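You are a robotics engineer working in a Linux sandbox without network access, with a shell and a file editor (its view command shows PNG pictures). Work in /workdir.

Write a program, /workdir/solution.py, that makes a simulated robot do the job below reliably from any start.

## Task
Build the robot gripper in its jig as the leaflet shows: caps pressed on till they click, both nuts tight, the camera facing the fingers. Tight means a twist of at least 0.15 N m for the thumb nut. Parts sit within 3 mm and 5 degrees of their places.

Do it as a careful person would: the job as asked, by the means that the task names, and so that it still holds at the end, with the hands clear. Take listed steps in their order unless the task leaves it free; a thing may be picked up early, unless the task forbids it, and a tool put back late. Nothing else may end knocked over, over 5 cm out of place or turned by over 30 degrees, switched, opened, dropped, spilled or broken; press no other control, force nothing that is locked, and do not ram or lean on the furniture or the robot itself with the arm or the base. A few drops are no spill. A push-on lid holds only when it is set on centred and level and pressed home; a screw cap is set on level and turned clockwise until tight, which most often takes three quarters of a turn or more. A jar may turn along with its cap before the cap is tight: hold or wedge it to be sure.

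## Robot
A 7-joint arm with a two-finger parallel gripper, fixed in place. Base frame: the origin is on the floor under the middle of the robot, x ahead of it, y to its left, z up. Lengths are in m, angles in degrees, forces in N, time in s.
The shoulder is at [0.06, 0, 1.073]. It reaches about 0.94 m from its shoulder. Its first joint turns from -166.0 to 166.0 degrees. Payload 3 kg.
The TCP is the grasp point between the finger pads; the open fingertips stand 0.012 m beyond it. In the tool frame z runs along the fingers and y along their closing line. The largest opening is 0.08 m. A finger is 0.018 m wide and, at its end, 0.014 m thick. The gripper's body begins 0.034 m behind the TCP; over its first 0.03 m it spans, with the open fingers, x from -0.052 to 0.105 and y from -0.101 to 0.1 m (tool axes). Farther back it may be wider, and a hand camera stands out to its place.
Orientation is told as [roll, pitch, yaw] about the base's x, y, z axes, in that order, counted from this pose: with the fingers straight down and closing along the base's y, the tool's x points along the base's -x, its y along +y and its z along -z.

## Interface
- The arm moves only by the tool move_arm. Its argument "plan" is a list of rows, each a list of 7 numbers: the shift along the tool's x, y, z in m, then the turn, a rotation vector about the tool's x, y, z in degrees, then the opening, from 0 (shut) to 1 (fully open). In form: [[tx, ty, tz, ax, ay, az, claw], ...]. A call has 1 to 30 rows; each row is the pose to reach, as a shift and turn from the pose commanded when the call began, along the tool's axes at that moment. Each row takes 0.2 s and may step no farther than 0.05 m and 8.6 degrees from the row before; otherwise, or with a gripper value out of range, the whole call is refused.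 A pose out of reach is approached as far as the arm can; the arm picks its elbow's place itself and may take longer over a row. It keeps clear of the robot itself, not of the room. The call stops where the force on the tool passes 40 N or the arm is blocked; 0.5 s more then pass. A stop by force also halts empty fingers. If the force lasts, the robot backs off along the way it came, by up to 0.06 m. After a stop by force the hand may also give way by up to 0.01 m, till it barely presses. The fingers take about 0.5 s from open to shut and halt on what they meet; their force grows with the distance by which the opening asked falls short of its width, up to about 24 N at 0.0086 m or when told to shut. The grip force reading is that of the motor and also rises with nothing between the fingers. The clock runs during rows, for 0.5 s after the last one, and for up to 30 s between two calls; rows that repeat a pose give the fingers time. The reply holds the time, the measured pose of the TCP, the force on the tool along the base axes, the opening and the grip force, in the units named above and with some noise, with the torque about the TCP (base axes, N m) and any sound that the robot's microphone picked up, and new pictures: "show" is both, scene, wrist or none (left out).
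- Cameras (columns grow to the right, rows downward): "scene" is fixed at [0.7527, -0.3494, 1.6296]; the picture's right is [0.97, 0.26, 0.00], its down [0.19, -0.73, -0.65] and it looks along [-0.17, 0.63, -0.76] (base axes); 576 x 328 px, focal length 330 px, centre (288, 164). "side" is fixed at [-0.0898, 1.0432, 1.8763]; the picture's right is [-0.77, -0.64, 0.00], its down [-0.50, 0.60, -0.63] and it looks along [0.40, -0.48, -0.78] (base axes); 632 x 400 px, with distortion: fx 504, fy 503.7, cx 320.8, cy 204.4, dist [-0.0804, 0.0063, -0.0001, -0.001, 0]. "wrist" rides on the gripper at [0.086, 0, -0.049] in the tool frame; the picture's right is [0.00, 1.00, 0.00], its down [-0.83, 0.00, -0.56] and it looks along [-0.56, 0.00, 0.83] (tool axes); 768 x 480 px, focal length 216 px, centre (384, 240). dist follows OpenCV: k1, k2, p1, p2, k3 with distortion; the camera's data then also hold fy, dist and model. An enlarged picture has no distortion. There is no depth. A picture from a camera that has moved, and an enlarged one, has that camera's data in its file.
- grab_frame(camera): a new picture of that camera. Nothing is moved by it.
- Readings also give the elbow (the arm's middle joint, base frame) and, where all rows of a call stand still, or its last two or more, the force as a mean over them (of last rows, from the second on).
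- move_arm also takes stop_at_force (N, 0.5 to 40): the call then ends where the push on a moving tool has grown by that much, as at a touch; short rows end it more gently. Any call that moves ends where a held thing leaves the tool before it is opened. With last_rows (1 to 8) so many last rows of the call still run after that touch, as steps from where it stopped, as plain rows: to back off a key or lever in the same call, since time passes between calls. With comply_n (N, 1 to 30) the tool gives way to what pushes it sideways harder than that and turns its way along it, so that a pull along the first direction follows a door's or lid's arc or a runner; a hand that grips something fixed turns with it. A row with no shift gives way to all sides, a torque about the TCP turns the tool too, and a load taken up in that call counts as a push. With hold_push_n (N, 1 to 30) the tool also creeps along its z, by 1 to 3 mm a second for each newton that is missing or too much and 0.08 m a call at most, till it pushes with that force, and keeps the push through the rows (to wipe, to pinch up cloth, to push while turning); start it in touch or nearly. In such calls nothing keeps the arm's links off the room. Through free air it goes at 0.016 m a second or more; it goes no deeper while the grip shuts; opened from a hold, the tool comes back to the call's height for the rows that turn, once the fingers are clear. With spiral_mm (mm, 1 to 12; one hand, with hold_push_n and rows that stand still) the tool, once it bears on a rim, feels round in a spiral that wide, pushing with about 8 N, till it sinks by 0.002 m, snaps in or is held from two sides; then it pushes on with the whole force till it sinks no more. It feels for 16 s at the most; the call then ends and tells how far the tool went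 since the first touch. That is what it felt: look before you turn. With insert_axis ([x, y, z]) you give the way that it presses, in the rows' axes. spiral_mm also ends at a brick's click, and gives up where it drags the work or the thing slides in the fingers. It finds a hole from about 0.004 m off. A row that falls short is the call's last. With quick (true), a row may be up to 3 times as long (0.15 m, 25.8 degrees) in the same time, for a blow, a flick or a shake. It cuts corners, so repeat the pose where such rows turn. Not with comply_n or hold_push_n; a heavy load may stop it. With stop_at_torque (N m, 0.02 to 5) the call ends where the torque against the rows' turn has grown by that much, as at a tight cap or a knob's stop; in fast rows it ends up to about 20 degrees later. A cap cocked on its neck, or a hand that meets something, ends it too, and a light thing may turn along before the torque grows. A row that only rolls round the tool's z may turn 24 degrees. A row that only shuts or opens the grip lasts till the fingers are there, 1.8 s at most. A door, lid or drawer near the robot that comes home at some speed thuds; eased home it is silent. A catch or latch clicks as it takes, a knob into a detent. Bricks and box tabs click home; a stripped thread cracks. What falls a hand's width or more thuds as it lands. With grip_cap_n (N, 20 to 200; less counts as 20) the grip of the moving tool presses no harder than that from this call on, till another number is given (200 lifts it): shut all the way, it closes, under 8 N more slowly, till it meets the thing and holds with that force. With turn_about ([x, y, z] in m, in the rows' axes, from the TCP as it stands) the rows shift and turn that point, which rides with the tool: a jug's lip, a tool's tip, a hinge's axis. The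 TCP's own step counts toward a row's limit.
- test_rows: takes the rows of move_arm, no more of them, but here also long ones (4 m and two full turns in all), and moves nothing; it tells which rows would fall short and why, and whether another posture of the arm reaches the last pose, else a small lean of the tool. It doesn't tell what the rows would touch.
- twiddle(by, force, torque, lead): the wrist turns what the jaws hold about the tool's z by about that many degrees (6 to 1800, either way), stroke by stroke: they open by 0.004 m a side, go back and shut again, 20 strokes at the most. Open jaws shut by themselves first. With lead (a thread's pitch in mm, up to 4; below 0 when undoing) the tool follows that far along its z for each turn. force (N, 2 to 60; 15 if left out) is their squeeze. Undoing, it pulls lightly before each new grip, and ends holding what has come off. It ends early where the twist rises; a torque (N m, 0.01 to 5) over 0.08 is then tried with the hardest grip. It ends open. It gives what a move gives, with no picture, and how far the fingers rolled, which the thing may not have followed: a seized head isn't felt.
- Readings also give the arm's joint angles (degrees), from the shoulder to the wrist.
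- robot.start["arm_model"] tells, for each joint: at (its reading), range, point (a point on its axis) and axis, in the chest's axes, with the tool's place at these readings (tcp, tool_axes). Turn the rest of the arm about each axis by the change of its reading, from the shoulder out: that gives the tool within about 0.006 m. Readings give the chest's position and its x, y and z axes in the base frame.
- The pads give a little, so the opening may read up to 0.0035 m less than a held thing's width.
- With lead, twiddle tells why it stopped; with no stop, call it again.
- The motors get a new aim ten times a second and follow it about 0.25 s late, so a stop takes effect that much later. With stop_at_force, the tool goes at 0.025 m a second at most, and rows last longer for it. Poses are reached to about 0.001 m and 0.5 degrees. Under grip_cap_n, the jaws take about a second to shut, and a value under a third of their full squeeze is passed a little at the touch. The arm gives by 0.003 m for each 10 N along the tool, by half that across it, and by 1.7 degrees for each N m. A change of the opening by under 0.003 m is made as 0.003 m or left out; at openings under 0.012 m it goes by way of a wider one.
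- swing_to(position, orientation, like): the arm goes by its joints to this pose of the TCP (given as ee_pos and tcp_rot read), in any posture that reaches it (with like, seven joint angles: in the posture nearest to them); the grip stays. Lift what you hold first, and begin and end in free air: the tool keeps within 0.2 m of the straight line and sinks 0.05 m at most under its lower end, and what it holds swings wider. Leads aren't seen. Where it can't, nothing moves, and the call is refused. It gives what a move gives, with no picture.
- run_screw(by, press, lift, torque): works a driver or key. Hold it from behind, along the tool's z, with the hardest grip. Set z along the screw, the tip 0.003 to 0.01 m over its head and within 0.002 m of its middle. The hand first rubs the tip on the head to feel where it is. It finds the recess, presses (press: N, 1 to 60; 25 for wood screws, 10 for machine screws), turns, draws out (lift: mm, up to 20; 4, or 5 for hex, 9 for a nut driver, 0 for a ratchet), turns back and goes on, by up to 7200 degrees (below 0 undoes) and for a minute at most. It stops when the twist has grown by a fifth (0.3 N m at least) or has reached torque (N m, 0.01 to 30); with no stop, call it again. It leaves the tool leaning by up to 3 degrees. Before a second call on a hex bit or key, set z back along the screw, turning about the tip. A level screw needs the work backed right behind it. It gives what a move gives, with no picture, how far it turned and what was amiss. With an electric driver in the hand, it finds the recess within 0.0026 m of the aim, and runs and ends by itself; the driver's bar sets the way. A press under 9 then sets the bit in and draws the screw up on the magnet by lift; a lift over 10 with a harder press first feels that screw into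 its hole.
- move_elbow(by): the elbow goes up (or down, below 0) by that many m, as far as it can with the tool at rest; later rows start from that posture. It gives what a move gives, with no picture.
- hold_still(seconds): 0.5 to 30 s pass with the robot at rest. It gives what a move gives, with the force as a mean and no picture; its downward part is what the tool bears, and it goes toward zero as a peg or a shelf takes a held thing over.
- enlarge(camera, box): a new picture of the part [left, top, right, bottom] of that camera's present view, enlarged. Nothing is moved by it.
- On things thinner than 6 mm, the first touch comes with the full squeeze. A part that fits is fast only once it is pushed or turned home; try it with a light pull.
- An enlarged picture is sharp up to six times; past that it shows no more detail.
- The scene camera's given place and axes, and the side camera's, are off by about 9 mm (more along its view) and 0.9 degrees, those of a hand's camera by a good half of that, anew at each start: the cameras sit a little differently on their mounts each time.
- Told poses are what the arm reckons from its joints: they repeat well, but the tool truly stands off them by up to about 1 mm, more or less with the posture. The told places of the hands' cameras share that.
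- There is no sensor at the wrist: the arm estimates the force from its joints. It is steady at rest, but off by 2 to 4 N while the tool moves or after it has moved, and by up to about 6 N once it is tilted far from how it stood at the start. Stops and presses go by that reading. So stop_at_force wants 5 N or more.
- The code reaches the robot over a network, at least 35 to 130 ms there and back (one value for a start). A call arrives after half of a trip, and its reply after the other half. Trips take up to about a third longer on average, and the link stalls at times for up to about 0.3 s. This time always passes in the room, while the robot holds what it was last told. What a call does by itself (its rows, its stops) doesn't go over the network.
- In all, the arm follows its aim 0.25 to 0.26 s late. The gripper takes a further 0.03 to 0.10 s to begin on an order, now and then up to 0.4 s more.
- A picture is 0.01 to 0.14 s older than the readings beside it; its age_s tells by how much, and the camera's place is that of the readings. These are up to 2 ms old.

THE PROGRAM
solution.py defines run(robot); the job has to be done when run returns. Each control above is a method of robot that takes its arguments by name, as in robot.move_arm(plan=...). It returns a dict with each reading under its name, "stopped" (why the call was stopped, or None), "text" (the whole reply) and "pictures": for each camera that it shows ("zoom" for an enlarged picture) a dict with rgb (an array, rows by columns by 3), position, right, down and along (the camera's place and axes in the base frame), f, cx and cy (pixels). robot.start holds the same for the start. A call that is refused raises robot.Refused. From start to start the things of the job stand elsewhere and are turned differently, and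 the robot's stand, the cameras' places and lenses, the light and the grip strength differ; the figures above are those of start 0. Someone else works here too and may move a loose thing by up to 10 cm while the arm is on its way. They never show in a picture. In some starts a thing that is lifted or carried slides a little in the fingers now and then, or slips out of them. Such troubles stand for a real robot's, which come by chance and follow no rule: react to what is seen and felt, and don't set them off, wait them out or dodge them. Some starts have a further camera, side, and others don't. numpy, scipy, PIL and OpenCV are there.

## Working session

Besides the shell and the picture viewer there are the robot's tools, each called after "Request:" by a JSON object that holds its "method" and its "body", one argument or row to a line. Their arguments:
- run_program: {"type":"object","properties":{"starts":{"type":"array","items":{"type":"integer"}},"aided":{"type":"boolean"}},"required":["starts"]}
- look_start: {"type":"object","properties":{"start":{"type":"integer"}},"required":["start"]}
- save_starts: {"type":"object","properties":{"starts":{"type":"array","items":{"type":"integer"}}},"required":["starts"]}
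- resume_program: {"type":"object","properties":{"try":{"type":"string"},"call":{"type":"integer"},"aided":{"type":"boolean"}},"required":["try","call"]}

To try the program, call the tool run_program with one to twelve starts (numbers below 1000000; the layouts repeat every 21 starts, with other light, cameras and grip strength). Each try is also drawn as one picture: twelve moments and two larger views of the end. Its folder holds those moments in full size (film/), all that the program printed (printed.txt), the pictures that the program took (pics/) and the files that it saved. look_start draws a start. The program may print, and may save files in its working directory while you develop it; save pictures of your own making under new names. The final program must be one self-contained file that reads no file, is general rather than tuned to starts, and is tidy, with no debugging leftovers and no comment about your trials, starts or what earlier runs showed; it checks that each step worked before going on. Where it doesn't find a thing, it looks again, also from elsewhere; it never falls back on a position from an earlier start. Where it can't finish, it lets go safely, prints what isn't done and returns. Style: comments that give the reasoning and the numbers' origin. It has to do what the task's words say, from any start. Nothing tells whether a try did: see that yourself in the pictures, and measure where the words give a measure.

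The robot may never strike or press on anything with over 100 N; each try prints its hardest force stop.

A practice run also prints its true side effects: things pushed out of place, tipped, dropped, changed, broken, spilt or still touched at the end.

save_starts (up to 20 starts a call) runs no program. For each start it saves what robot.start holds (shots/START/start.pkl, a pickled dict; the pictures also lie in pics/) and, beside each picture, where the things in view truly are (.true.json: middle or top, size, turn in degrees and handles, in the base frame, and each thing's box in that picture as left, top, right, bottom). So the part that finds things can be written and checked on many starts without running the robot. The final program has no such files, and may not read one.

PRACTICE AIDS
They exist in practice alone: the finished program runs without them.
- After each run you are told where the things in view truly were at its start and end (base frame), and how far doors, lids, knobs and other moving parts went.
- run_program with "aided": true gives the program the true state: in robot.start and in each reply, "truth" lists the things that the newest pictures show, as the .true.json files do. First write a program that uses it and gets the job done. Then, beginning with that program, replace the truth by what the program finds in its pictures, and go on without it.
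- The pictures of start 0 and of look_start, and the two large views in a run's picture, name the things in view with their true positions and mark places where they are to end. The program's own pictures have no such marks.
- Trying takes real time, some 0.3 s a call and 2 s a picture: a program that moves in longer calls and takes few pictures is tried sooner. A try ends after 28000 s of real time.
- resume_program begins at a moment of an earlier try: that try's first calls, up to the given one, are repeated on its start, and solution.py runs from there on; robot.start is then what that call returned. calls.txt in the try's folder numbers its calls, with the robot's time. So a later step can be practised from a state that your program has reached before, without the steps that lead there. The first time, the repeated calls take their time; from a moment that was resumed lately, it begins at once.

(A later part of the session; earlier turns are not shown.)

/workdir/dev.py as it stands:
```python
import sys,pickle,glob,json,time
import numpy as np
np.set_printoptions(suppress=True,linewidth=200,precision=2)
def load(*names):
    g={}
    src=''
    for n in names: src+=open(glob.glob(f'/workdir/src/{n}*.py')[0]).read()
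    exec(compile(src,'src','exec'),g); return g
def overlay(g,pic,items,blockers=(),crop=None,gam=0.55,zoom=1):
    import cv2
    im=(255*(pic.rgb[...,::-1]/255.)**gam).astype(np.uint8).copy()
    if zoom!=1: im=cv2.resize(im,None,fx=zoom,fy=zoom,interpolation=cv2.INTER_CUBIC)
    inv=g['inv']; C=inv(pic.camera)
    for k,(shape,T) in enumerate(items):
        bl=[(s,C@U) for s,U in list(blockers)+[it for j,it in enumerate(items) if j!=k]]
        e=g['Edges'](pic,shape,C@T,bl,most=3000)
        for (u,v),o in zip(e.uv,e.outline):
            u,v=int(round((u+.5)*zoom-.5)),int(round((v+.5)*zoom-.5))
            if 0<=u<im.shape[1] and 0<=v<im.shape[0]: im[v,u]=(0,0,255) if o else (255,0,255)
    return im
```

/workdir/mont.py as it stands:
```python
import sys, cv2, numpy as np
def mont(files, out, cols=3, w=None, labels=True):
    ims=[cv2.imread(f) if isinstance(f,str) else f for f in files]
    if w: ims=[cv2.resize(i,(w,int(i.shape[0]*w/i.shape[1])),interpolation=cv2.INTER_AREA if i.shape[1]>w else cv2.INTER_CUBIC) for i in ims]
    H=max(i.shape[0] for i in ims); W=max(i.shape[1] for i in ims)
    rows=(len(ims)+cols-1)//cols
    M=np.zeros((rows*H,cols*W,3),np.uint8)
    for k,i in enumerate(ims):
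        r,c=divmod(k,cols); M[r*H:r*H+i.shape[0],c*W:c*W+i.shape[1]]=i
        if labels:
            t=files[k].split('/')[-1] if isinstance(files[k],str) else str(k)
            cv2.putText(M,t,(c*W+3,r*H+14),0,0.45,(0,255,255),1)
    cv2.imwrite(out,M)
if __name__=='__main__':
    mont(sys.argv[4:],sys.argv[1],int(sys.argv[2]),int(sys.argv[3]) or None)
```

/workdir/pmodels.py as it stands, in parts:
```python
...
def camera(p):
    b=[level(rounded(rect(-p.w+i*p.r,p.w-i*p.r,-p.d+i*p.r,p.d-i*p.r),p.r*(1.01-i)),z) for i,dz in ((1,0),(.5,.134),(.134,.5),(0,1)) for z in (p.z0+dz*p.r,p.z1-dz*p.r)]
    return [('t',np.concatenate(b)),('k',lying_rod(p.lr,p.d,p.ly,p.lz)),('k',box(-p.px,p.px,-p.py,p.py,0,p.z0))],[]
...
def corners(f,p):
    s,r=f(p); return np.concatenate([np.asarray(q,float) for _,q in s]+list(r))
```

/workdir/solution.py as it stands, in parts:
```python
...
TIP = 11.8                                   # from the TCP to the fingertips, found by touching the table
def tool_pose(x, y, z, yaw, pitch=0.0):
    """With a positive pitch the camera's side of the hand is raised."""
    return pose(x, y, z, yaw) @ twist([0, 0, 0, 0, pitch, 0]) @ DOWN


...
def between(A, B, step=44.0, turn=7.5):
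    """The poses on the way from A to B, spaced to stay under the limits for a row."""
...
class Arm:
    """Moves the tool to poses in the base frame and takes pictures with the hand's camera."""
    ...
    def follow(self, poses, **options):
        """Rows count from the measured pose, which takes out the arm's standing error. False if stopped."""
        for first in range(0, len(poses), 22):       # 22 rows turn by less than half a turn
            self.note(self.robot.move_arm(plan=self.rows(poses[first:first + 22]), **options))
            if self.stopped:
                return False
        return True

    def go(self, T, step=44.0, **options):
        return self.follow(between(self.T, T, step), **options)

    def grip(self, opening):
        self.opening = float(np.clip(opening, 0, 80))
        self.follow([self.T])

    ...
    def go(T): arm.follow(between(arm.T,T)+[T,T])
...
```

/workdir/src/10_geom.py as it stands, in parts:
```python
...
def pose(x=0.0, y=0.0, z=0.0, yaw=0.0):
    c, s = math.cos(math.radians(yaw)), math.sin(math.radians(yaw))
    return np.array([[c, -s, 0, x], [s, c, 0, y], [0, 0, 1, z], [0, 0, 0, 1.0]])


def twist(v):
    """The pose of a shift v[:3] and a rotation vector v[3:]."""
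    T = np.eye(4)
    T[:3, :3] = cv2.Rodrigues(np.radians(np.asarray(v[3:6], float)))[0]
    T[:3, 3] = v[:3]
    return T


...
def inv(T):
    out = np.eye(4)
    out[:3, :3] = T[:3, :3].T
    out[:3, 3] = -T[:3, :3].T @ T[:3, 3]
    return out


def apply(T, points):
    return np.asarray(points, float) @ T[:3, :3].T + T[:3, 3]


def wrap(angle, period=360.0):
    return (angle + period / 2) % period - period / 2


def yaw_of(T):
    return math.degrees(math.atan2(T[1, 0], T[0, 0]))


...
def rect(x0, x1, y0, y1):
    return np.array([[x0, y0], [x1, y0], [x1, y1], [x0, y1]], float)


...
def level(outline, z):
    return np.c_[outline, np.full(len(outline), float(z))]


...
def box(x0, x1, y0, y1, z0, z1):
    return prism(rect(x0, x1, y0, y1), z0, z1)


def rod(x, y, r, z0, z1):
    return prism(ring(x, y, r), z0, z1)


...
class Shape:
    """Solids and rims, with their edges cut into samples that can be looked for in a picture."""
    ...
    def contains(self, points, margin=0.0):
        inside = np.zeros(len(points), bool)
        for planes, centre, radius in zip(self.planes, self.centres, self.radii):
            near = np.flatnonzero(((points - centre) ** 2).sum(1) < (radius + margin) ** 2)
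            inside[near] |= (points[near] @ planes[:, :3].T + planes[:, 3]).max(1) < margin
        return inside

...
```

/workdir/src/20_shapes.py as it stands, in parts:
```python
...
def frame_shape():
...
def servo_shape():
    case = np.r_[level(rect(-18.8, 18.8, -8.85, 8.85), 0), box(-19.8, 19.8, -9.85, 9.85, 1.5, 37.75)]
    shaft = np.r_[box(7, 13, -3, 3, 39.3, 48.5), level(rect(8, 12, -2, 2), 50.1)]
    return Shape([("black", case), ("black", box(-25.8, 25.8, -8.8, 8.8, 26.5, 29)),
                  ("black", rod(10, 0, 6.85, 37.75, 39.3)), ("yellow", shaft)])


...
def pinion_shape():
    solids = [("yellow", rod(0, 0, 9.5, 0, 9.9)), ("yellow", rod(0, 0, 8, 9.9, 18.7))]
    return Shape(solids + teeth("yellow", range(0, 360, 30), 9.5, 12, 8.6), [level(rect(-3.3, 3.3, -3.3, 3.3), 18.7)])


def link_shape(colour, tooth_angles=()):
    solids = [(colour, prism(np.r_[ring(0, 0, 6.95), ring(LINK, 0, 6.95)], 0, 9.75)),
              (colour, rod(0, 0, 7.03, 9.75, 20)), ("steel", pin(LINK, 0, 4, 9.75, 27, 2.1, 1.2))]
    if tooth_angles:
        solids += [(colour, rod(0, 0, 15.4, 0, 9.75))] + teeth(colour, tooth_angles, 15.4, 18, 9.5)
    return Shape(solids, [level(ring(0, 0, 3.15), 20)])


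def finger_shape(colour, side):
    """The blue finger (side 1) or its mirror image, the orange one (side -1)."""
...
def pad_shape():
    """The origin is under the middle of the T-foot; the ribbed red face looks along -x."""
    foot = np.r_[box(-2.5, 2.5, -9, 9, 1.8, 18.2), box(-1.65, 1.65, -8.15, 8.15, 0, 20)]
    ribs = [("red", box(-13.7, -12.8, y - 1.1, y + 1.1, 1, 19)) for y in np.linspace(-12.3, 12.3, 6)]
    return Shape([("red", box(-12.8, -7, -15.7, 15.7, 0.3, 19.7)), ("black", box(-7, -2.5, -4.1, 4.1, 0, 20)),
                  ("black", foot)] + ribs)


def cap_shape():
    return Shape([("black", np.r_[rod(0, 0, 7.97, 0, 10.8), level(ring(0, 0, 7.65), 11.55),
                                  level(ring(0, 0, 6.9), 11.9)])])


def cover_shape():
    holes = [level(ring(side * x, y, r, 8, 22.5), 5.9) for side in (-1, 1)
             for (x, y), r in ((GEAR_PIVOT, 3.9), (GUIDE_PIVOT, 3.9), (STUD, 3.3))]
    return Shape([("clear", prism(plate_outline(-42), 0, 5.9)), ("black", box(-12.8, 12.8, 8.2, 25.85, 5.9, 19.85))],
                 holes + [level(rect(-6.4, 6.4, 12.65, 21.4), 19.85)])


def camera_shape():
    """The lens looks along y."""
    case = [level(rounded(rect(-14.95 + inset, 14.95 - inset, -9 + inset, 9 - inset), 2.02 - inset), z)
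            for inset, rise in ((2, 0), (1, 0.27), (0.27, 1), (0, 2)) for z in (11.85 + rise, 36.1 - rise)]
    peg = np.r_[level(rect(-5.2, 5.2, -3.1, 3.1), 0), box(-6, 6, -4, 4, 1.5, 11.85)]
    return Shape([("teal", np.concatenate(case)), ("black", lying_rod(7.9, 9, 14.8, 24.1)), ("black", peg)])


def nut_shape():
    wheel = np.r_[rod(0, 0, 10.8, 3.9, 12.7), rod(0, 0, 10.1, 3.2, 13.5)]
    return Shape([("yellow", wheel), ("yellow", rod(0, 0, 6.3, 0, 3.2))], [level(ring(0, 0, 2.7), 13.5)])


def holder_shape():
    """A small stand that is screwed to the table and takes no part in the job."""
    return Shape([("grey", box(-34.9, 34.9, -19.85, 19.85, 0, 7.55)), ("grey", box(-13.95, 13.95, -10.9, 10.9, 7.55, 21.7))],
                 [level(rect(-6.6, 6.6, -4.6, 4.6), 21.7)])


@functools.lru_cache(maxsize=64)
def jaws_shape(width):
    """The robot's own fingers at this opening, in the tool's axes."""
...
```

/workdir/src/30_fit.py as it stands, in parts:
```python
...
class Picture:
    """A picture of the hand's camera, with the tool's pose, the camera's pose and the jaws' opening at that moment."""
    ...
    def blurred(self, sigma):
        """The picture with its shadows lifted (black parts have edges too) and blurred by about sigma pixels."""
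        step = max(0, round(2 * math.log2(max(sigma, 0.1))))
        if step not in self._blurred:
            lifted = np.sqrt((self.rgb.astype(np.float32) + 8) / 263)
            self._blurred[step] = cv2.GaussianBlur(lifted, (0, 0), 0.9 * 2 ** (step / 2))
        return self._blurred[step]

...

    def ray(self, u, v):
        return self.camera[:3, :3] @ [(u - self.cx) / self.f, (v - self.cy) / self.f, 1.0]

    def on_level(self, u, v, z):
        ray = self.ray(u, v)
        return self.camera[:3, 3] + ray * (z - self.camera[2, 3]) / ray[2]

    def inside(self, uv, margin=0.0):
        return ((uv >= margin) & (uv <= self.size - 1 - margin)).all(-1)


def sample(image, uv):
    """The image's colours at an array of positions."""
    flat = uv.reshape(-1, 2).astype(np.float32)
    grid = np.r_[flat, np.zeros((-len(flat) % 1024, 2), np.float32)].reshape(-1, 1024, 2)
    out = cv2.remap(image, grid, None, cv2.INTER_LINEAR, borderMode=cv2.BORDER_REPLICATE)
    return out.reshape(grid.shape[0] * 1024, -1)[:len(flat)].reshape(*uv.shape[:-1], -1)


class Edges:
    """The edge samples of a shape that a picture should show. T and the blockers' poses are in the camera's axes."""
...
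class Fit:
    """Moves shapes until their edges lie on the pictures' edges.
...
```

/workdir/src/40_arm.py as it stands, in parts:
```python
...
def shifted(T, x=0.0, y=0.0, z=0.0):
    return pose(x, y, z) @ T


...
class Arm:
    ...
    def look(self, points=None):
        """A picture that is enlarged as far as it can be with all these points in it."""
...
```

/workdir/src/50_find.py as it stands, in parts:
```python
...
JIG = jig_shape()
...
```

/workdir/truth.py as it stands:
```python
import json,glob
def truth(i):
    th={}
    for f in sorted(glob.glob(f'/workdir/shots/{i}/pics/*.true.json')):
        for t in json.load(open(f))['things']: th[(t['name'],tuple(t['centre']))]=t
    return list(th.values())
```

```bash
cd /workdir; python - <<'EOF'
s=open('src/20_shapes.py').read()
s=s.replace('''@functools.lru_cache(maxsize=64)
def jaws_shape''','''def board_shape(width):
    """A sheet 297 mm high (A3 or A4) that leans back by 30 degrees; the origin is under its lower edge."""
    return Shape([("white", apply(twist([0, 0, 6, -30, 0, 0]), box(-width / 2, width / 2, 0, 2, 0, 297)))])


def spool_shape():
    return Shape([("black", rod(0, 0, 100, z, z + 4)) for z in (0, 64, 128)] + [("white", rod(0, 0, 90, 4, 128))])


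@functools.lru_cache(maxsize=64)
def jaws_shape''')
open('src/20_shapes.py','w').write(s)
EOF
cat > src/45_kinds.py <<'EOF'
class Kind:
    """A sort of part: its shape, the colour to find it by, and the turn after which it looks the same."""

    def __init__(self, name, shape, colour, period=360):
        self.name, self.shape, self.colour, self.period = name, shape, colour, period


FRAME = Kind("frame", frame_shape(), "black")
SERVO = Kind("servo", servo_shape(), "black")
PINION = Kind("pinion", pinion_shape(), "yellow", 90)
ORANGE_LINK = Kind("orange gear link", link_shape("orange", range(50, 311, 20)), "orange")
BLUE_LINK = Kind("blue gear link", link_shape("blue", range(40, 321, 20)), "blue")
GUIDE = Kind("guide link", link_shape("green"), "green")
ORANGE_FINGER = Kind("orange finger", finger_shape("orange", -1), "orange")
BLUE_FINGER = Kind("blue finger", finger_shape("blue", 1), "blue")
CAP = Kind("cap", cap_shape(), "black", 0)
PAD = Kind("pad", pad_shape(), "red")
COVER = Kind("cover", cover_shape(), "black")
NUT = Kind("nut", nut_shape(), "yellow", 0)
CAMERA = Kind("camera", camera_shape(), "teal")
KIT = [FRAME, SERVO, PINION, ORANGE_LINK, BLUE_LINK, GUIDE, GUIDE, ORANGE_FINGER, BLUE_FINGER, CAP, CAP, CAP, CAP, PAD, PAD, COVER, NUT, NUT, CAMERA]


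EOF
cat > src/55_parts.py <<'EOF'
# Hues of the parts once the table is taken as white; they stay within some 5 degrees in any light.
HUES = {"red": 3, "orange": 22, "yellow": 44, "green": 128, "teal": 187, "blue": 219}
TELLING = ["black", *HUES]
BENCH = rect(-600, 600, -200, 500)           # the table top in the jig's axes
FIXTURES = [(board_shape(420), (-40, 250), 16), (board_shape(210), (360, 220), 20),
            (spool_shape(), (-456, 370), 0), (holder_shape(), (-405, 0), 0)]


def find_fixture(picture, shape, near, swing, blockers):
    """A fixture's pose within 0.1 m and `swing` degrees of `near`, or None: the strongest outline, then a fit."""
    view = inv(picture.camera)
    blockers = [(other, view @ T) for other, T in blockers]
    edges = Edges(picture, shape, view @ near, blockers, 240)
    if edges.outline.sum() < 20:
        return None
    points, across = edges.points[edges.outline], edges.across[edges.outline]
    shifts = level(np.stack(np.meshgrid(*[np.arange(-100, 101, 5.0)] * 2), -1).reshape(-1, 2), 0)
    gap, guesses = 4 * edges.scale, []
    for yaw in range(-swing, swing + 1, 2):
        uv = picture.project(apply(near @ pose(yaw=yaw), points) + shifts[:, None])
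        step = np.subtract(*(sample(picture.blurred(gap / 3), uv + s * gap * across) for s in (-1, 1)))
        score = np.minimum(np.linalg.norm(step, axis=2), 0.08).mean(1)
        guesses.append((score.max(), shifted(near @ pose(yaw=yaw), *shifts[score.argmax()])))
    T = max(guesses, key=lambda guess: guess[0])[1]
    fit = Fit([(picture, shape, lambda x: view @ T @ pose(*x), blockers)], [10, 10, 0, swing], (8, 5, 3))
    return T @ pose(*fit.x) if fit.support > 0.55 else None


def paint(size, project, eye, shape, T):
    """An image that tells for each pixel which of the shape's solids shows there, counted from 1."""
    image = np.zeros(size[::-1], np.uint8)
    away = apply(T, shape.centres) - eye
    for k in np.argsort(-np.linalg.norm(away * (0.5, 0.5, 1), axis=1)):
        outline = np.clip(project(apply(T, shape.solids[k])), -2000, 2000)
        cv2.fillConvexPoly(image, cv2.convexHull((16 * outline).astype(np.int32)), int(k + 1), shift=4)
    return image


class Colours:
    """A picture shrunk to about a pixel a millimetre and sorted into the telling colours.

    What lies off the table or behind a known thing of a like colour counts neither for nor against a part.
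    """

    def __init__(self, picture, jig, known):
        self.picture, self.eye, self.table = picture, picture.camera[:3, 3], jig[2, 3]
        distance = np.linalg.norm(picture.on_level(picture.cx, picture.cy, self.table) - self.eye)
        self.shrink = min(1.0, 1.2 * distance / picture.f)
        self.scale = self.shrink * picture.f / distance
        small = cv2.resize(picture.rgb, None, fx=self.shrink, fy=self.shrink, interpolation=cv2.INTER_AREA)
        size = small.shape[1::-1]
        grid = np.stack(np.meshgrid(*(np.arange(n) for n in size)), -1).reshape(-1, 2)
        spots = apply(inv(jig), self.on_level(grid, self.table)).reshape(*small.shape)
        bench = ((spots[..., :2] > BENCH.min(0) + 2) & (spots[..., :2] < BENCH.max(0) - 2)).all(-1)
        open_ = {colour: bench.copy() for colour in TELLING}
        for shape, T in known:
            if apply(inv(picture.camera) @ T, shape.corners)[:, 2].min() > 5:
                hidden = grow(paint(size, self.project, self.eye, shape, T) > 0, 1.5 * self.scale)
                for colour in TELLING:
                    if colour == "black" or colour in shape.colours or "white" in shape.colours:
                        open_[colour] &= ~hidden
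        bare = small[open_["black"]] if open_["black"].sum() > 100 else small.reshape(-1, 3)
        white = np.median(bare[bare.sum(1) >= np.median(bare.sum(1))], axis=0)
        hue, purity, light = cv2.split(cv2.cvtColor((small / white).astype(np.float32), cv2.COLOR_RGB2HSV))
        around = cv2.morphologyEx(light, cv2.MORPH_CLOSE, np.ones((round(35 * self.scale),) * 2))
        off = np.array([np.abs(wrap(hue - h)) for h in HUES.values()])
        coloured = (purity > 0.3) & (purity * light > 0.11) & (off.min(0) < 30)
        shows = {colour: coloured & (off.argmin(0) == k) for k, colour in enumerate(HUES)}
        shows["black"] = ~coloured & (light < 0.6 * np.clip(around, 0.72, 1))     # black is 0.2 to 0.45 of the table
        self.open = {colour: open_[colour].astype(np.float32) for colour in TELLING}
        self.shows = {colour: shows[colour] * self.open[colour] for colour in TELLING}

    def project(self, points):
        return (self.picture.project(points) + 0.5) * self.shrink - 0.5

    def on_level(self, uv, z):
        return self.picture.on_level(*((np.asarray(uv) + 0.5) / self.shrink - 0.5).T, z)

    def blobs(self, colour):
        """Centre, box and area (square mm) of each patch of a colour."""
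        joined = cv2.morphologyEx(self.shows[colour].astype(np.uint8), cv2.MORPH_CLOSE, np.ones((3, 3)))
        _, _, stats, centres = cv2.connectedComponentsWithStats(joined)
        return [(c, s[:4], s[4] / self.scale ** 2) for c, s in zip(centres[1:], stats[1:])]

    def match(self, kind, T, blob):
        """Slides the look of a part at pose T over a blob: how well it agrees at best (0 to 1), and at which pose."""
        uv = self.project(apply(T, kind.shape.corners))
        margin = round(6 * self.scale)
        corner = np.floor(uv.min(0)).astype(int) - margin
        size = np.ceil(uv.max(0)).astype(int) + margin - corner
        which = paint(size, lambda points: self.project(points) - corner, self.eye, kind.shape, T)
        names = np.array(["clear", *kind.shape.colours])
        looks = {colour: (names == colour)[which] for colour in TELLING if colour in names}
        rim = grow(np.any(list(looks.values()), axis=0), margin) & ~grow((names != "clear")[which], 1)
        slack = np.maximum(blob[1][2:] - np.ptp(uv, axis=0), 0).astype(int) // 2 + round(14 * self.scale)

        def slide(image, look):
            window = cv2.warpAffine(image, np.c_[np.eye(2), slack - corner], tuple(size + 2 * slack))
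            return cv2.matchTemplate(window, look.astype(np.float32), cv2.TM_CCORR)

        agreed = sum(slide(self.shows[colour], look) for colour, look in looks.items())
        due = sum(slide(self.open[colour], look) for colour, look in looks.items())
        whole = sum(look.sum() for look in looks.values())
        score = agreed / (due + 0.3 * (whole - due) + slide(self.shows[kind.colour], rim) + 1)
        v, u = np.unravel_index(score.argmax(), score.shape)
        middle = apply(T, kind.middle)
        moved = self.on_level(self.project(middle) + (u, v) - slack, middle[2])
        return float(score[v, u]), shifted(T, *(moved - middle))


def grow(mask, pixels):
    size = 2 * max(1, round(pixels)) + 1
    return cv2.dilate(mask.astype(np.uint8), cv2.getStructuringElement(cv2.MORPH_ELLIPSE, (size, size))) > 0


def find_parts(picture, jig, known, kinds):
    """(score, kind, pose) of whatever stands on the table in this picture and looks like one of these kinds."""
    known = known + [(jaws_shape(round(picture.width)), picture.tool)]
    colours, view, found = Colours(picture, jig, known), inv(picture.camera), []
    blockers = [(shape, view @ T) for shape, T in known]
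    for kind in kinds:
        for blob in colours.blobs(kind.colour):
            if not 0.3 * kind.area < blob[2] < 3 * kind.area + 8000 * (kind.colour == "black" and kind is not FRAME):
                continue
            spot = colours.on_level(blob[0], colours.table + kind.middle[2])
            matches = [colours.match(kind, pose(*spot[:2], colours.table, yaw) @ pose(*-kind.middle[:2]), blob)
                       for yaw in range(0, kind.period or 1, 10)]
            scores = np.array([score for score, _ in matches])
            peaks = (scores >= np.roll(scores, 1)) & (scores >= np.roll(scores, -1)) & (scores > 0.45)
            for k in sorted(np.flatnonzero(peaks), key=lambda k: -scores[k])[:4]:
                T = matches[k][1]
                fit = Fit([(picture, kind.shape, lambda x: view @ T @ about(kind.middle, pose(*x)), blockers)],
                          [4, 4, 0, 8 * bool(kind.period)], (5, 3, 2, 1.2) if kind.area > 300 else (2, 1.2))
                T = T @ about(kind.middle, pose(*fit.x))
                found.append((colours.match(kind, T, blob)[0] * fit.support, kind, T))
    return found


def about(point, T):
    """The motion T, made about this point."""
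    return pose(*point) @ T @ pose(*-np.asarray(point))


EOF
python - <<'EOF'
s=open('/workdir/src/30_fit.py').read()
old=s[s.index('    def ray(self'):s.index('    def inside')]
new='''    def on_level(self, u, v, z):
        """Where the rays through these pixels meet the height z."""
        rays = np.stack([u - self.cx, v - self.cy, self.f + 0 * u], -1) @ self.camera[:3, :3].T
        return self.camera[:3, 3] + rays * (z - self.camera[2, 3]) / np.minimum(rays[..., 2:], -1.0)

'''
open('/workdir/src/30_fit.py','w').write(s.replace(old,new))
s=open('/workdir/src/45_kinds.py').read()
s=s.replace('''name, shape, colour, period

''','''name, shape, colour, period
        plan = paint((300, 300), lambda points: points[:, :2] + 150, (0, 0, 1e4), shape, np.eye(4))
        rows, columns = np.nonzero((np.array(["", *shape.colours]) == colour)[plan])
        self.area = len(rows)                # of that colour, seen from above
        height = np.mean([c[2] for c, shade in zip(shape.centres, shape.colours) if shade == colour])
        self.middle = np.array([columns.mean() - 150, rows.mean() - 150, height])

''',1)
open('/workdir/src/57_kinds.py','w').write(s)
EOF
rm src/45_kinds.py
cat > t8.py <<'EOF'
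from dev import *
from mont import mont
from truth import truth
g=load('00','10','20','30','40','50','55','57'); globals().update(g)
cal=pickle.load(open('cal.pkl','rb')); ims=[]
print([(k.name,k.area,k.middle) for k in set(KIT)])
for run,(M,J) in list(cal.items())[1:]:
    D=pickle.load(open(run,'rb')); i=int(run.split('start')[1].split('/')[0])
    P=lambda n:[Picture(d,T,M,w) for d,T,w in D[n]]
    known=[(JIG,J)]; t=time.time()
    for (shape,xy,swing),p in zip(FIXTURES,[P('boards')[0],P('boards')[0],P('boards')[1],P('scan')[0]]):
        T=find_fixture(p,shape,J@pose(*xy),swing,[(jaws_shape(80),p.tool)])
        print('  fix',None if T is None else np.r_[(inv(J)@T)[:2,3],yaw_of(inv(J)@T)],end='')
        if T is not None: known.append((shape,T))
    print(' t %.1f'%(time.time()-t)); t=time.time()
    found=[]
    for p in P('scan'): found+=find_parts(p,J,known,list(dict.fromkeys(KIT)))
    found.sort(key=lambda f:-f[0]); need=list(KIT); got=[]; rej=[]
    for s,k,T in found:
        c=apply(T,k.middle)
        clash=[(k2,T2,s2) for s2,k2,T2 in got if np.linalg.norm(c[:2]-apply(T2,k2.middle)[:2])<12 or k2.shape.contains(apply(inv(T2),c[None]),2)[0]]
        if clash:
            k2,T2,s2=clash[0]
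            if s>0.75*s2 and (k2 is not k or abs(wrap(yaw_of(T)-yaw_of(T2),k.period or 1))>8) : rej.append('%s~%s %.2f/%.2f'%(k.name,k2.name,s,s2))
            continue
        if k in need: need.remove(k); got.append((s,k,T))
        elif s>0.3: rej.append('extra %s %.2f'%(k.name,s))
    print(i,'t %.1f'%(time.time()-t),'missing',[k.name for k in need],rej)
    tr=truth(i); o=''
    for s,k,T in got:
        c=apply(T,(k.shape.corners.min(0)+k.shape.corners.max(0))/2)
        b=min(tr,key=lambda t:np.linalg.norm(1000*np.array(t['centre'])-c)); d=np.linalg.norm(1000*np.array(b['centre'])[:2]-c[:2])
        o+=' %s %.2f'%(k.name[:8],s)+(' (%.0f,%.0f)'%(d,wrap(yaw_of(T)-b['yaw'],k.period or 1)) if d<12 else ' (-)')
    print(o)
EOF
python t8.py
```

```text
[('nut', 400, array([ 0.02, -0.  ,  4.97])), ('orange gear link', 1592, array([13.55, -0.04,  5.36])), ('cap', 225, array([0.  , 0.  , 5.95])), ('orange finger', 1870, array([-12.4 ,  46.76,   7.58])), ('blue finger', 1872, array([12.37, 46.75,  7.58])), ('frame', 9202, array([ -0.02, -12.96,  13.6 ])), ('camera', 568, array([ 0.  , -0.27, 23.98])), ('pinion', 473, array([0.03, 0.03, 5.06])), ('cover', 513, array([ 0.  , 17.  , 12.88])), ('blue gear link', 1606, array([13.53, -0.01,  5.33])), ('pad', 242, array([-10.44,   0.  ,  10.  ])), ('guide link', 938, array([25.48, -0.01,  9.88])), ('servo', 1040, array([-0.47,  0.  , 28.38]))]
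  fix [-63.46 262.85   0.26]  fix [355.92 246.01   1.2 ]  fix [-457.59  369.48    0.  ]  fix [-404.47   -0.79    0.  ] t 1.2
10 t 17.7 missing ['pad'] ['pinion~pinion 0.77/0.79', 'pinion~pinion 0.76/0.79', 'pinion~pinion 0.70/0.79', 'pinion~pinion 0.70/0.79', 'pinion~pinion 0.69/0.79', 'pinion~pinion 0.68/0.79', 'pinion~pinion 0.68/0.79', 'pinion~pinion 0.67/0.79', 'servo~servo 0.63/0.71', 'orange gear link~orange gear link 0.55/0.71', 'extra servo 0.37', 'extra servo 0.34', 'extra servo 0.30']
 cap 0.96 (-) cap 0.96 (1,0) cap 0.95 (1,0) cap 0.94 (1,0) cover 0.92 (1,-1) orange f 0.90 (0,0) nut 0.90 (-) blue fin 0.88 (1,-0) guide li 0.88 (1,-0) camera 0.84 (1,-1) pinion 0.79 (1,-1) blue gea 0.74 (0,-0) orange g 0.71 (0,-0) servo 0.71 (1,-0) guide li 0.71 (1,-0) frame 0.69 (1,-1) pad 0.67 (0,-0) nut 0.67 (-)
  fix [-42.76 238.19   1.32]  fix [389.74 165.88 -10.96]  fix [-455.86  368.11   -0.  ]  fix [-403.99   -0.21   -0.  ] t 1.0
12 t 15.7 missing ['pad'] ['pinion~pinion 0.64/0.67', 'pinion~pinion 0.63/0.67', 'camera~camera 0.61/0.73', 'servo~servo 0.54/0.67']
 cap 0.94 (-) cap 0.94 (0,0) cap 0.94 (1,0) orange f 0.91 (1,-0) cap 0.91 (1,0) cover 0.91 (0,-1) nut 0.86 (-) blue fin 0.85 (1,-0) nut 0.85 (-) pad 0.85 (1,0) guide li 0.80 (1,0) orange g 0.75 (1,-0) blue gea 0.74 (0,0) camera 0.73 (0,1) frame 0.71 (1,0) servo 0.67 (1,-1) pinion 0.67 (1,0) guide li 0.65 (0,0)
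  fix [-24.12 266.9    6.66]  fix [376.63 235.58   4.25]  fix None  fix [-404.84   -0.26   -0.  ] t 0.9
3 t 13.1 missing [] ['pinion~pinion 0.65/0.65', 'servo~servo 0.64/0.78', 'pinion~pinion 0.62/0.65', 'pinion~pinion 0.62/0.65', 'pinion~pinion 0.62/0.65', 'servo~servo 0.61/0.78', 'camera~camera 0.53/0.56', 'camera~camera 0.50/0.56', 'extra servo 0.34', 'extra servo 0.31']
 cap 0.96 (1,0) cap 0.96 (-) cap 0.95 (1,0) cap 0.93 (2,0) orange f 0.90 (1,-0) cover 0.79 (1,0) servo 0.78 (1,0) guide li 0.77 (0,-0) blue fin 0.74 (1,0) guide li 0.74 (1,-1) orange g 0.73 (1,-0) pad 0.72 (1,-0) pad 0.71 (1,-1) blue gea 0.67 (0,0) pinion 0.65 (1,-0) nut 0.64 (-) frame 0.56 (1,-0) camera 0.56 (1,-0) nut 0.42 (-)
  fix [-47.26 261.96  -5.92]  fix [388.99 230.84   4.01]  fix [-456.76  366.93   -0.  ]  fix [-404.64   -0.17   -0.  ] t 1.0
4 t 16.2 missing [] ['pinion~pinion 0.71/0.71', 'pinion~pinion 0.71/0.71', 'camera~camera 0.68/0.83', 'servo~servo 0.59/0.75', 'extra servo 0.35', 'extra servo 0.34', 'orange gear link~orange gear link 0.14/0.17', 'orange gear link~orange gear link 0.13/0.17']
 cap 0.94 (1,0) cap 0.94 (-) cap 0.94 (1,0) orange f 0.90 (1,-0) nut 0.90 (-) cap 0.89 (1,0) cover 0.87 (1,0) blue fin 0.85 (0,-0) guide li 0.84 (1,-0) camera 0.83 (0,-0) nut 0.81 (-) servo 0.75 (0,0) blue gea 0.74 (0,-1) pinion 0.71 (0,30) frame 0.69 (0,-0) guide li 0.66 (1,-0) pad 0.66 (1,1) pad 0.60 (0,2) orange g 0.17 (-)
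  fix [-73.04 216.91  -4.75]  fix [302.73 212.13  -1.43]  fix [-460.4   370.19    0.  ]  fix None t 1.0
8 t 19.0 missing ['pad'] ['pinion~pinion 0.72/0.73', 'pinion~pinion 0.70/0.73', 'servo~servo 0.69/0.86', 'guide link~guide link 0.54/0.63', 'guide link~guide link 0.50/0.63', 'extra servo 0.45', 'extra servo 0.41', 'extra cap 0.37', 'extra cap 0.31', 'extra servo 0.31']
 cap 0.94 (2,0) cap 0.93 (2,0) cap 0.91 (-) cap 0.91 (2,0) pad 0.90 (2,0) orange f 0.89 (2,0) blue fin 0.86 (2,0) servo 0.86 (2,-0) cover 0.83 (2,0) orange g 0.82 (1,1) nut 0.81 (-) camera 0.81 (2,1) nut 0.75 (-) pinion 0.73 (1,-0) blue gea 0.73 (2,-0) guide li 0.73 (2,0) frame 0.70 (2,0) guide li 0.63 (1,0)
  fix [-18.84 251.43   0.02]  fix [376.43 255.35  11.09]  fix [-457.99  369.53   -0.  ]  fix [-404.65    9.57   -0.  ] t 0.9
9 t 13.3 missing [] ['pinion~pinion 0.71/0.72', 'pinion~pinion 0.71/0.72', 'extra servo 0.51', 'extra servo 0.51', 'servo~servo 0.48/0.56']
 cap 0.94 (-) cap 0.86 (1,0) orange f 0.85 (0,-1) pad 0.85 (1,0) blue fin 0.79 (2,0) guide li 0.78 (1,0) cover 0.76 (0,0) pinion 0.72 (2,-0) guide li 0.72 (2,0) nut 0.70 (-) pad 0.67 (0,-1) frame 0.67 (1,0) camera 0.66 (1,-1) blue gea 0.66 (2,0) cap 0.65 (1,0) nut 0.63 (-) cap 0.63 (0,0) orange g 0.60 (1,-0) servo 0.56 (1,-1)
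```

```bash
cd /workdir; cat > t9.py <<'EOF'
from dev import *
from mont import mont
g=load('00','10','20','30','40','50','55','57'); globals().update(g)
cal=pickle.load(open('cal.pkl','rb')); ims=[]
COL={'black':(0,0,0),'red':(0,0,255),'orange':(0,128,255),'yellow':(0,230,230),'green':(0,200,0),'teal':(200,200,0),'blue':(255,0,0)}
def lab(c):
    im=np.full((*c.shows['black'].shape,3),255,np.uint8); im[c.open['black']==0]=200
    for k,v in COL.items(): im[c.shows[k]>0]=v
    return im
if __name__=='__main__':
  for i,ks in ((10,[4]),(12,[4]),(4,[4]),(8,[4]),(3,[4]),(9,[3])):
    run=f'runs/009_start{i}/data.pkl'; M,J=cal[run]
    D=pickle.load(open(run,'rb'))
    for k in ks:
        d,T,w=D['scan'][k]; p=Picture(d,T,M,w)
        c=Colours(p,J,[(JIG,J),(jaws_shape(80),p.tool)])
        ims+=[p.rgb[...,::-1],cv2.resize(lab(c),(768,480),interpolation=cv2.INTER_NEAREST)]
  mont(ims,'v/a.png',4,490)
EOF
python t9.py
```

```text
(no output)
```

View /workdir/v/a.png

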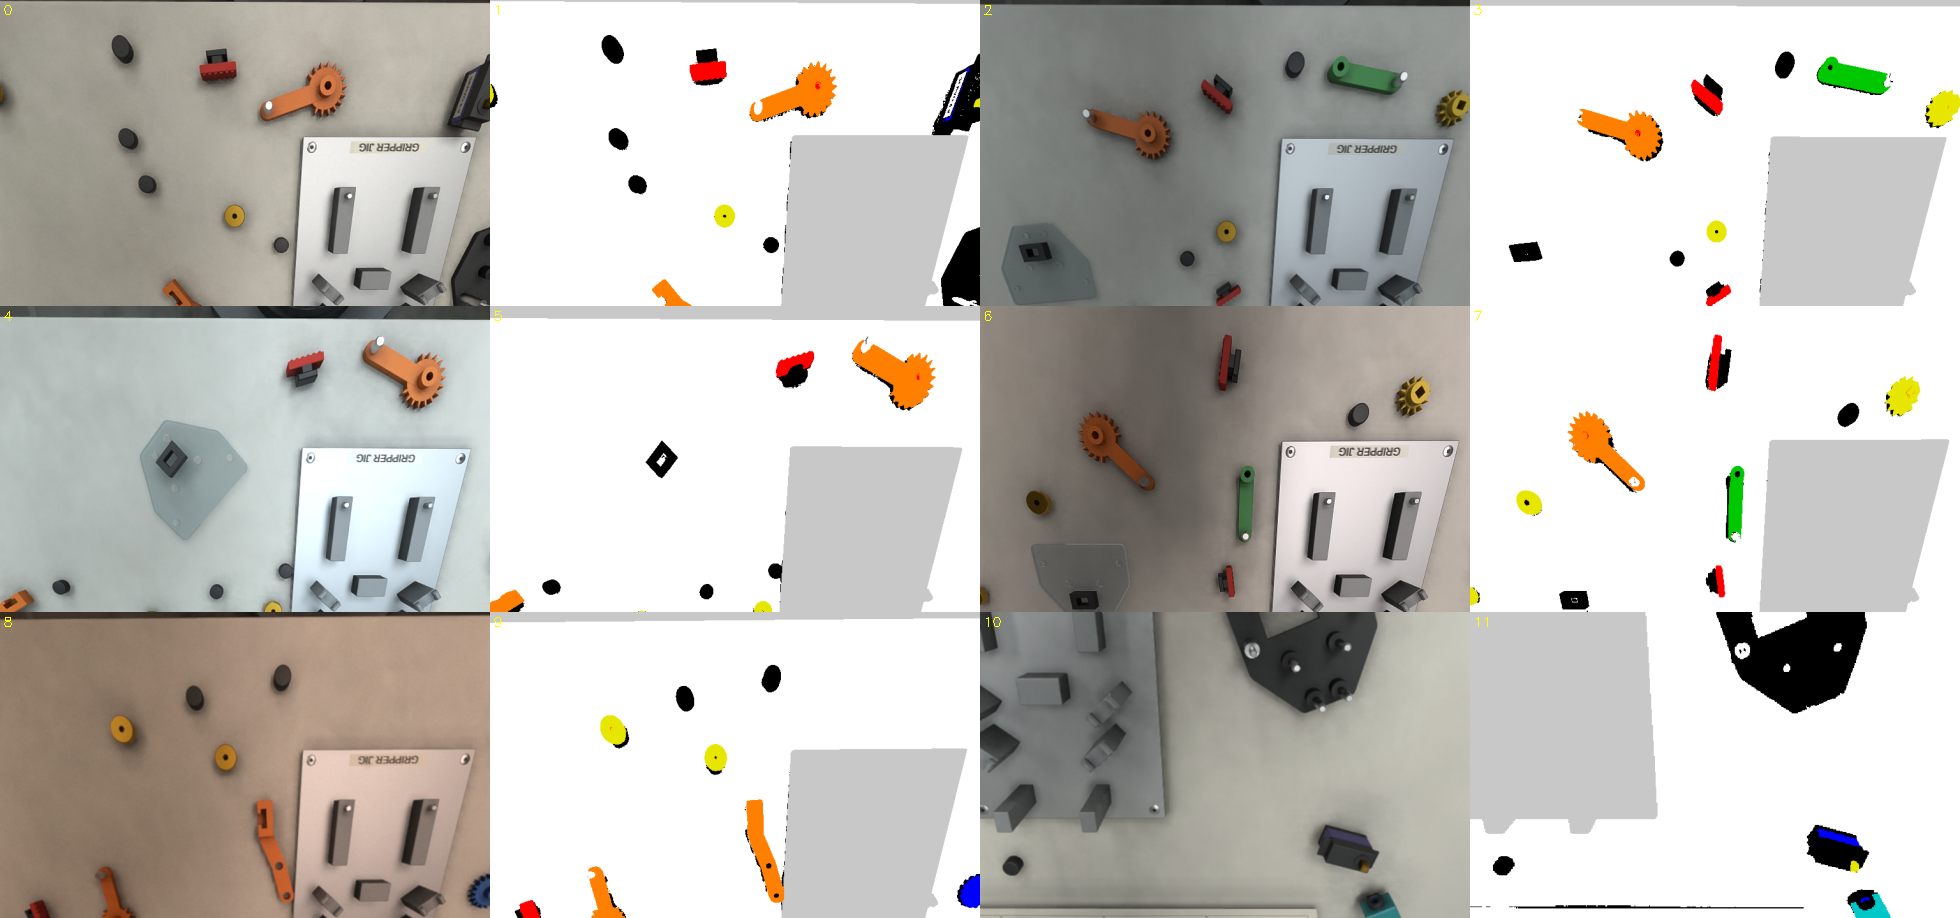

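```bash
cd /workdir; cat > probes/finger.py <<'EOF'
def run(robot):
    arm=Arm(robot)
    J=pose(547.53,349.57,734.8,-45.05)
    at=lambda x,y,z,yaw: J@tool_pose(x,y,z+TIP,yaw)
    arm.go(at(0,125,200,90)); arm.grip(0)
    arm.go(at(0,125,75,90)); 
    for d in (2,6,10,14,18,22,26,30):
        T=at(0,125,63-d,90); arm.follow(between(arm.T,T,4)+[T],stop_at_force=6)
        s=arm.stopped
        arm.grip(34); arm.follow([arm.T]*2); w=arm.width; f=arm.reply['finger_force']
        print(d,(inv(J)@arm.T)[:3,3].round(2),'thick %.1f'%((54.5-w)/2),f,arm.force,s)
        arm.grip(0)
    arm.go(at(0,125,100,90))
    # body underside: jaws beside the posts, the hand comes down on them
    for x,y,yaw in ((0,125,0),(0,100,90),(0,85,90),(0,165,90)):
        arm.go(at(x,y,100,yaw)); arm.go(at(x,y,30,yaw),stop_at_force=6); s=arm.stopped
        if not s: arm.go(at(x,y,10,yaw),4,stop_at_force=6)
        print('body',x,y,yaw,(inv(J)@arm.T)[:3,3].round(2)-[0,0,63],arm.stopped)
        arm.go(at(x,y,100,yaw))
EOF
cat src/00* src/10* src/20* src/30* src/40* probes/finger.py > solution.py
```

```text
(no output)
```

Request:
{"method": "run_program", "body": {
  "starts": [0]
}}

```text
start 0: the program ran to its end; ended at 113 s after 52 calls; force stops 0; side effects: none; picture: runs/010_start0/film.png
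truly, at the start (base frame, m): gripper frame middle [0.326, 0.527, 0.764], turned -72.0 degrees; servo middle [0.586, 0.575, 0.76], turned 7.0 degrees; pinion middle [0.504, 0.673, 0.744], turned -120.0 degrees; gear link middle [0.423, 0.38, 0.748], turned 31.0 degrees; guide link middle [0.457, 0.607, 0.748], turned -2.0 degrees; finger middle [0.394, 0.757, 0.743], turned -176.0 degrees; finger pad middle [0.734, 0.253, 0.745], turned 159.0 degrees; gear link middle [0.511, 0.177, 0.748], turned 47.0 degrees; guide link middle [0.496, 0.519, 0.748], turned 71.0 degrees; finger middle [0.7, 0.323, 0.743], turned -74.0 degrees; finger pad middle [0.774, 0.402, 0.745], turned 140.0 degrees; cover middle [0.668, 0.181, 0.745], turned -53.0 degrees; wrist camera middle [0.202, 0.664, 0.753], turned -116.0 degrees; pin cap middle [0.481, 0.23, 0.741], turned 2.0 degrees; pin cap middle [0.899, 0.234, 0.741], turned 32.0 degrees; pin cap middle [0.809, 0.344, 0.741], turned 49.0 degrees
truly, at the end (base frame, m): gripper frame middle [0.326, 0.527, 0.764], turned -72.0 degrees; servo middle [0.586, 0.575, 0.76], turned 7.0 degrees; pinion middle [0.504, 0.673, 0.744], turned -120.0 degrees; gear link middle [0.423, 0.38, 0.748], turned 31.0 degrees; guide link middle [0.457, 0.607, 0.748], turned -2.0 degrees; finger middle [0.394, 0.757, 0.743], turned -176.0 degrees; finger pad middle [0.734, 0.253, 0.745], turned 159.0 degrees; gear link middle [0.511, 0.177, 0.748], turned 47.0 degrees; guide link middle [0.496, 0.519, 0.748], turned 71.0 degrees; finger middle [0.7, 0.323, 0.743], turned -74.0 degrees; finger pad middle [0.774, 0.402, 0.745], turned 140.0 degrees; cover middle [0.668, 0.181, 0.745], turned -53.0 degrees; wrist camera middle [0.202, 0.664,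 0.753], turned -116.0 degrees; pin cap middle [0.481, 0.23, 0.741], turned 2.0 degrees; pin cap middle [0.899, 0.234, 0.741], turned 32.0 degrees; pin cap middle [0.809, 0.344, 0.741], turned 49.0 degrees
2 [ -0.15 125.3   73.4 ] thick 14.7 0.0 [-3.   0.6  0.1] None
6 [ -0.15 125.02  68.6 ] thick 14.7 0.0 [-1.3 -0.4  1.2] None
10 [ -0.15 125.02  65.  ] thick 14.7 0.1 [-2.   0.8  1.2] None
14 [-1.0000e-02  1.2473e+02  6.1000e+01] thick 14.7 0.0 [-1.5  1.5  1.2] None
18 [-8.000e-02  1.248e+02  5.630e+01] thick 16.4 0.0 [-0.9  1.2  2.8] None
22 [ -0.22 124.95  53.6 ] thick 18.1 0.1 [-0.7  0.5  3. ] None
26 [ -0.15 124.87  49.8 ] thick 20.4 0.0 [-1.7  1.3  2.2] None
30 [ -0.29 125.02  45.8 ] thick 22.6 0.0 [ 0.6 -0.7  3.2] None
body 0 125 0 [  0.2  125.51 -40.7 ] None
body 0 100 90 [ -0.84 100.27 -35.1 ] stopped in row 5: the force on the tool changed by as much as was asked; the commanded pose now lies on the row's line, as far along as the tool got
body 0 85 90 [ -0.33  85.77 -38.  ] stopped in row 6: the force on the tool changed by as much as was asked; the commanded pose now lies on the row's line, as far along as the tool got
body 0 165 90 [ -0.4  165.11 -40.6 ] None
```

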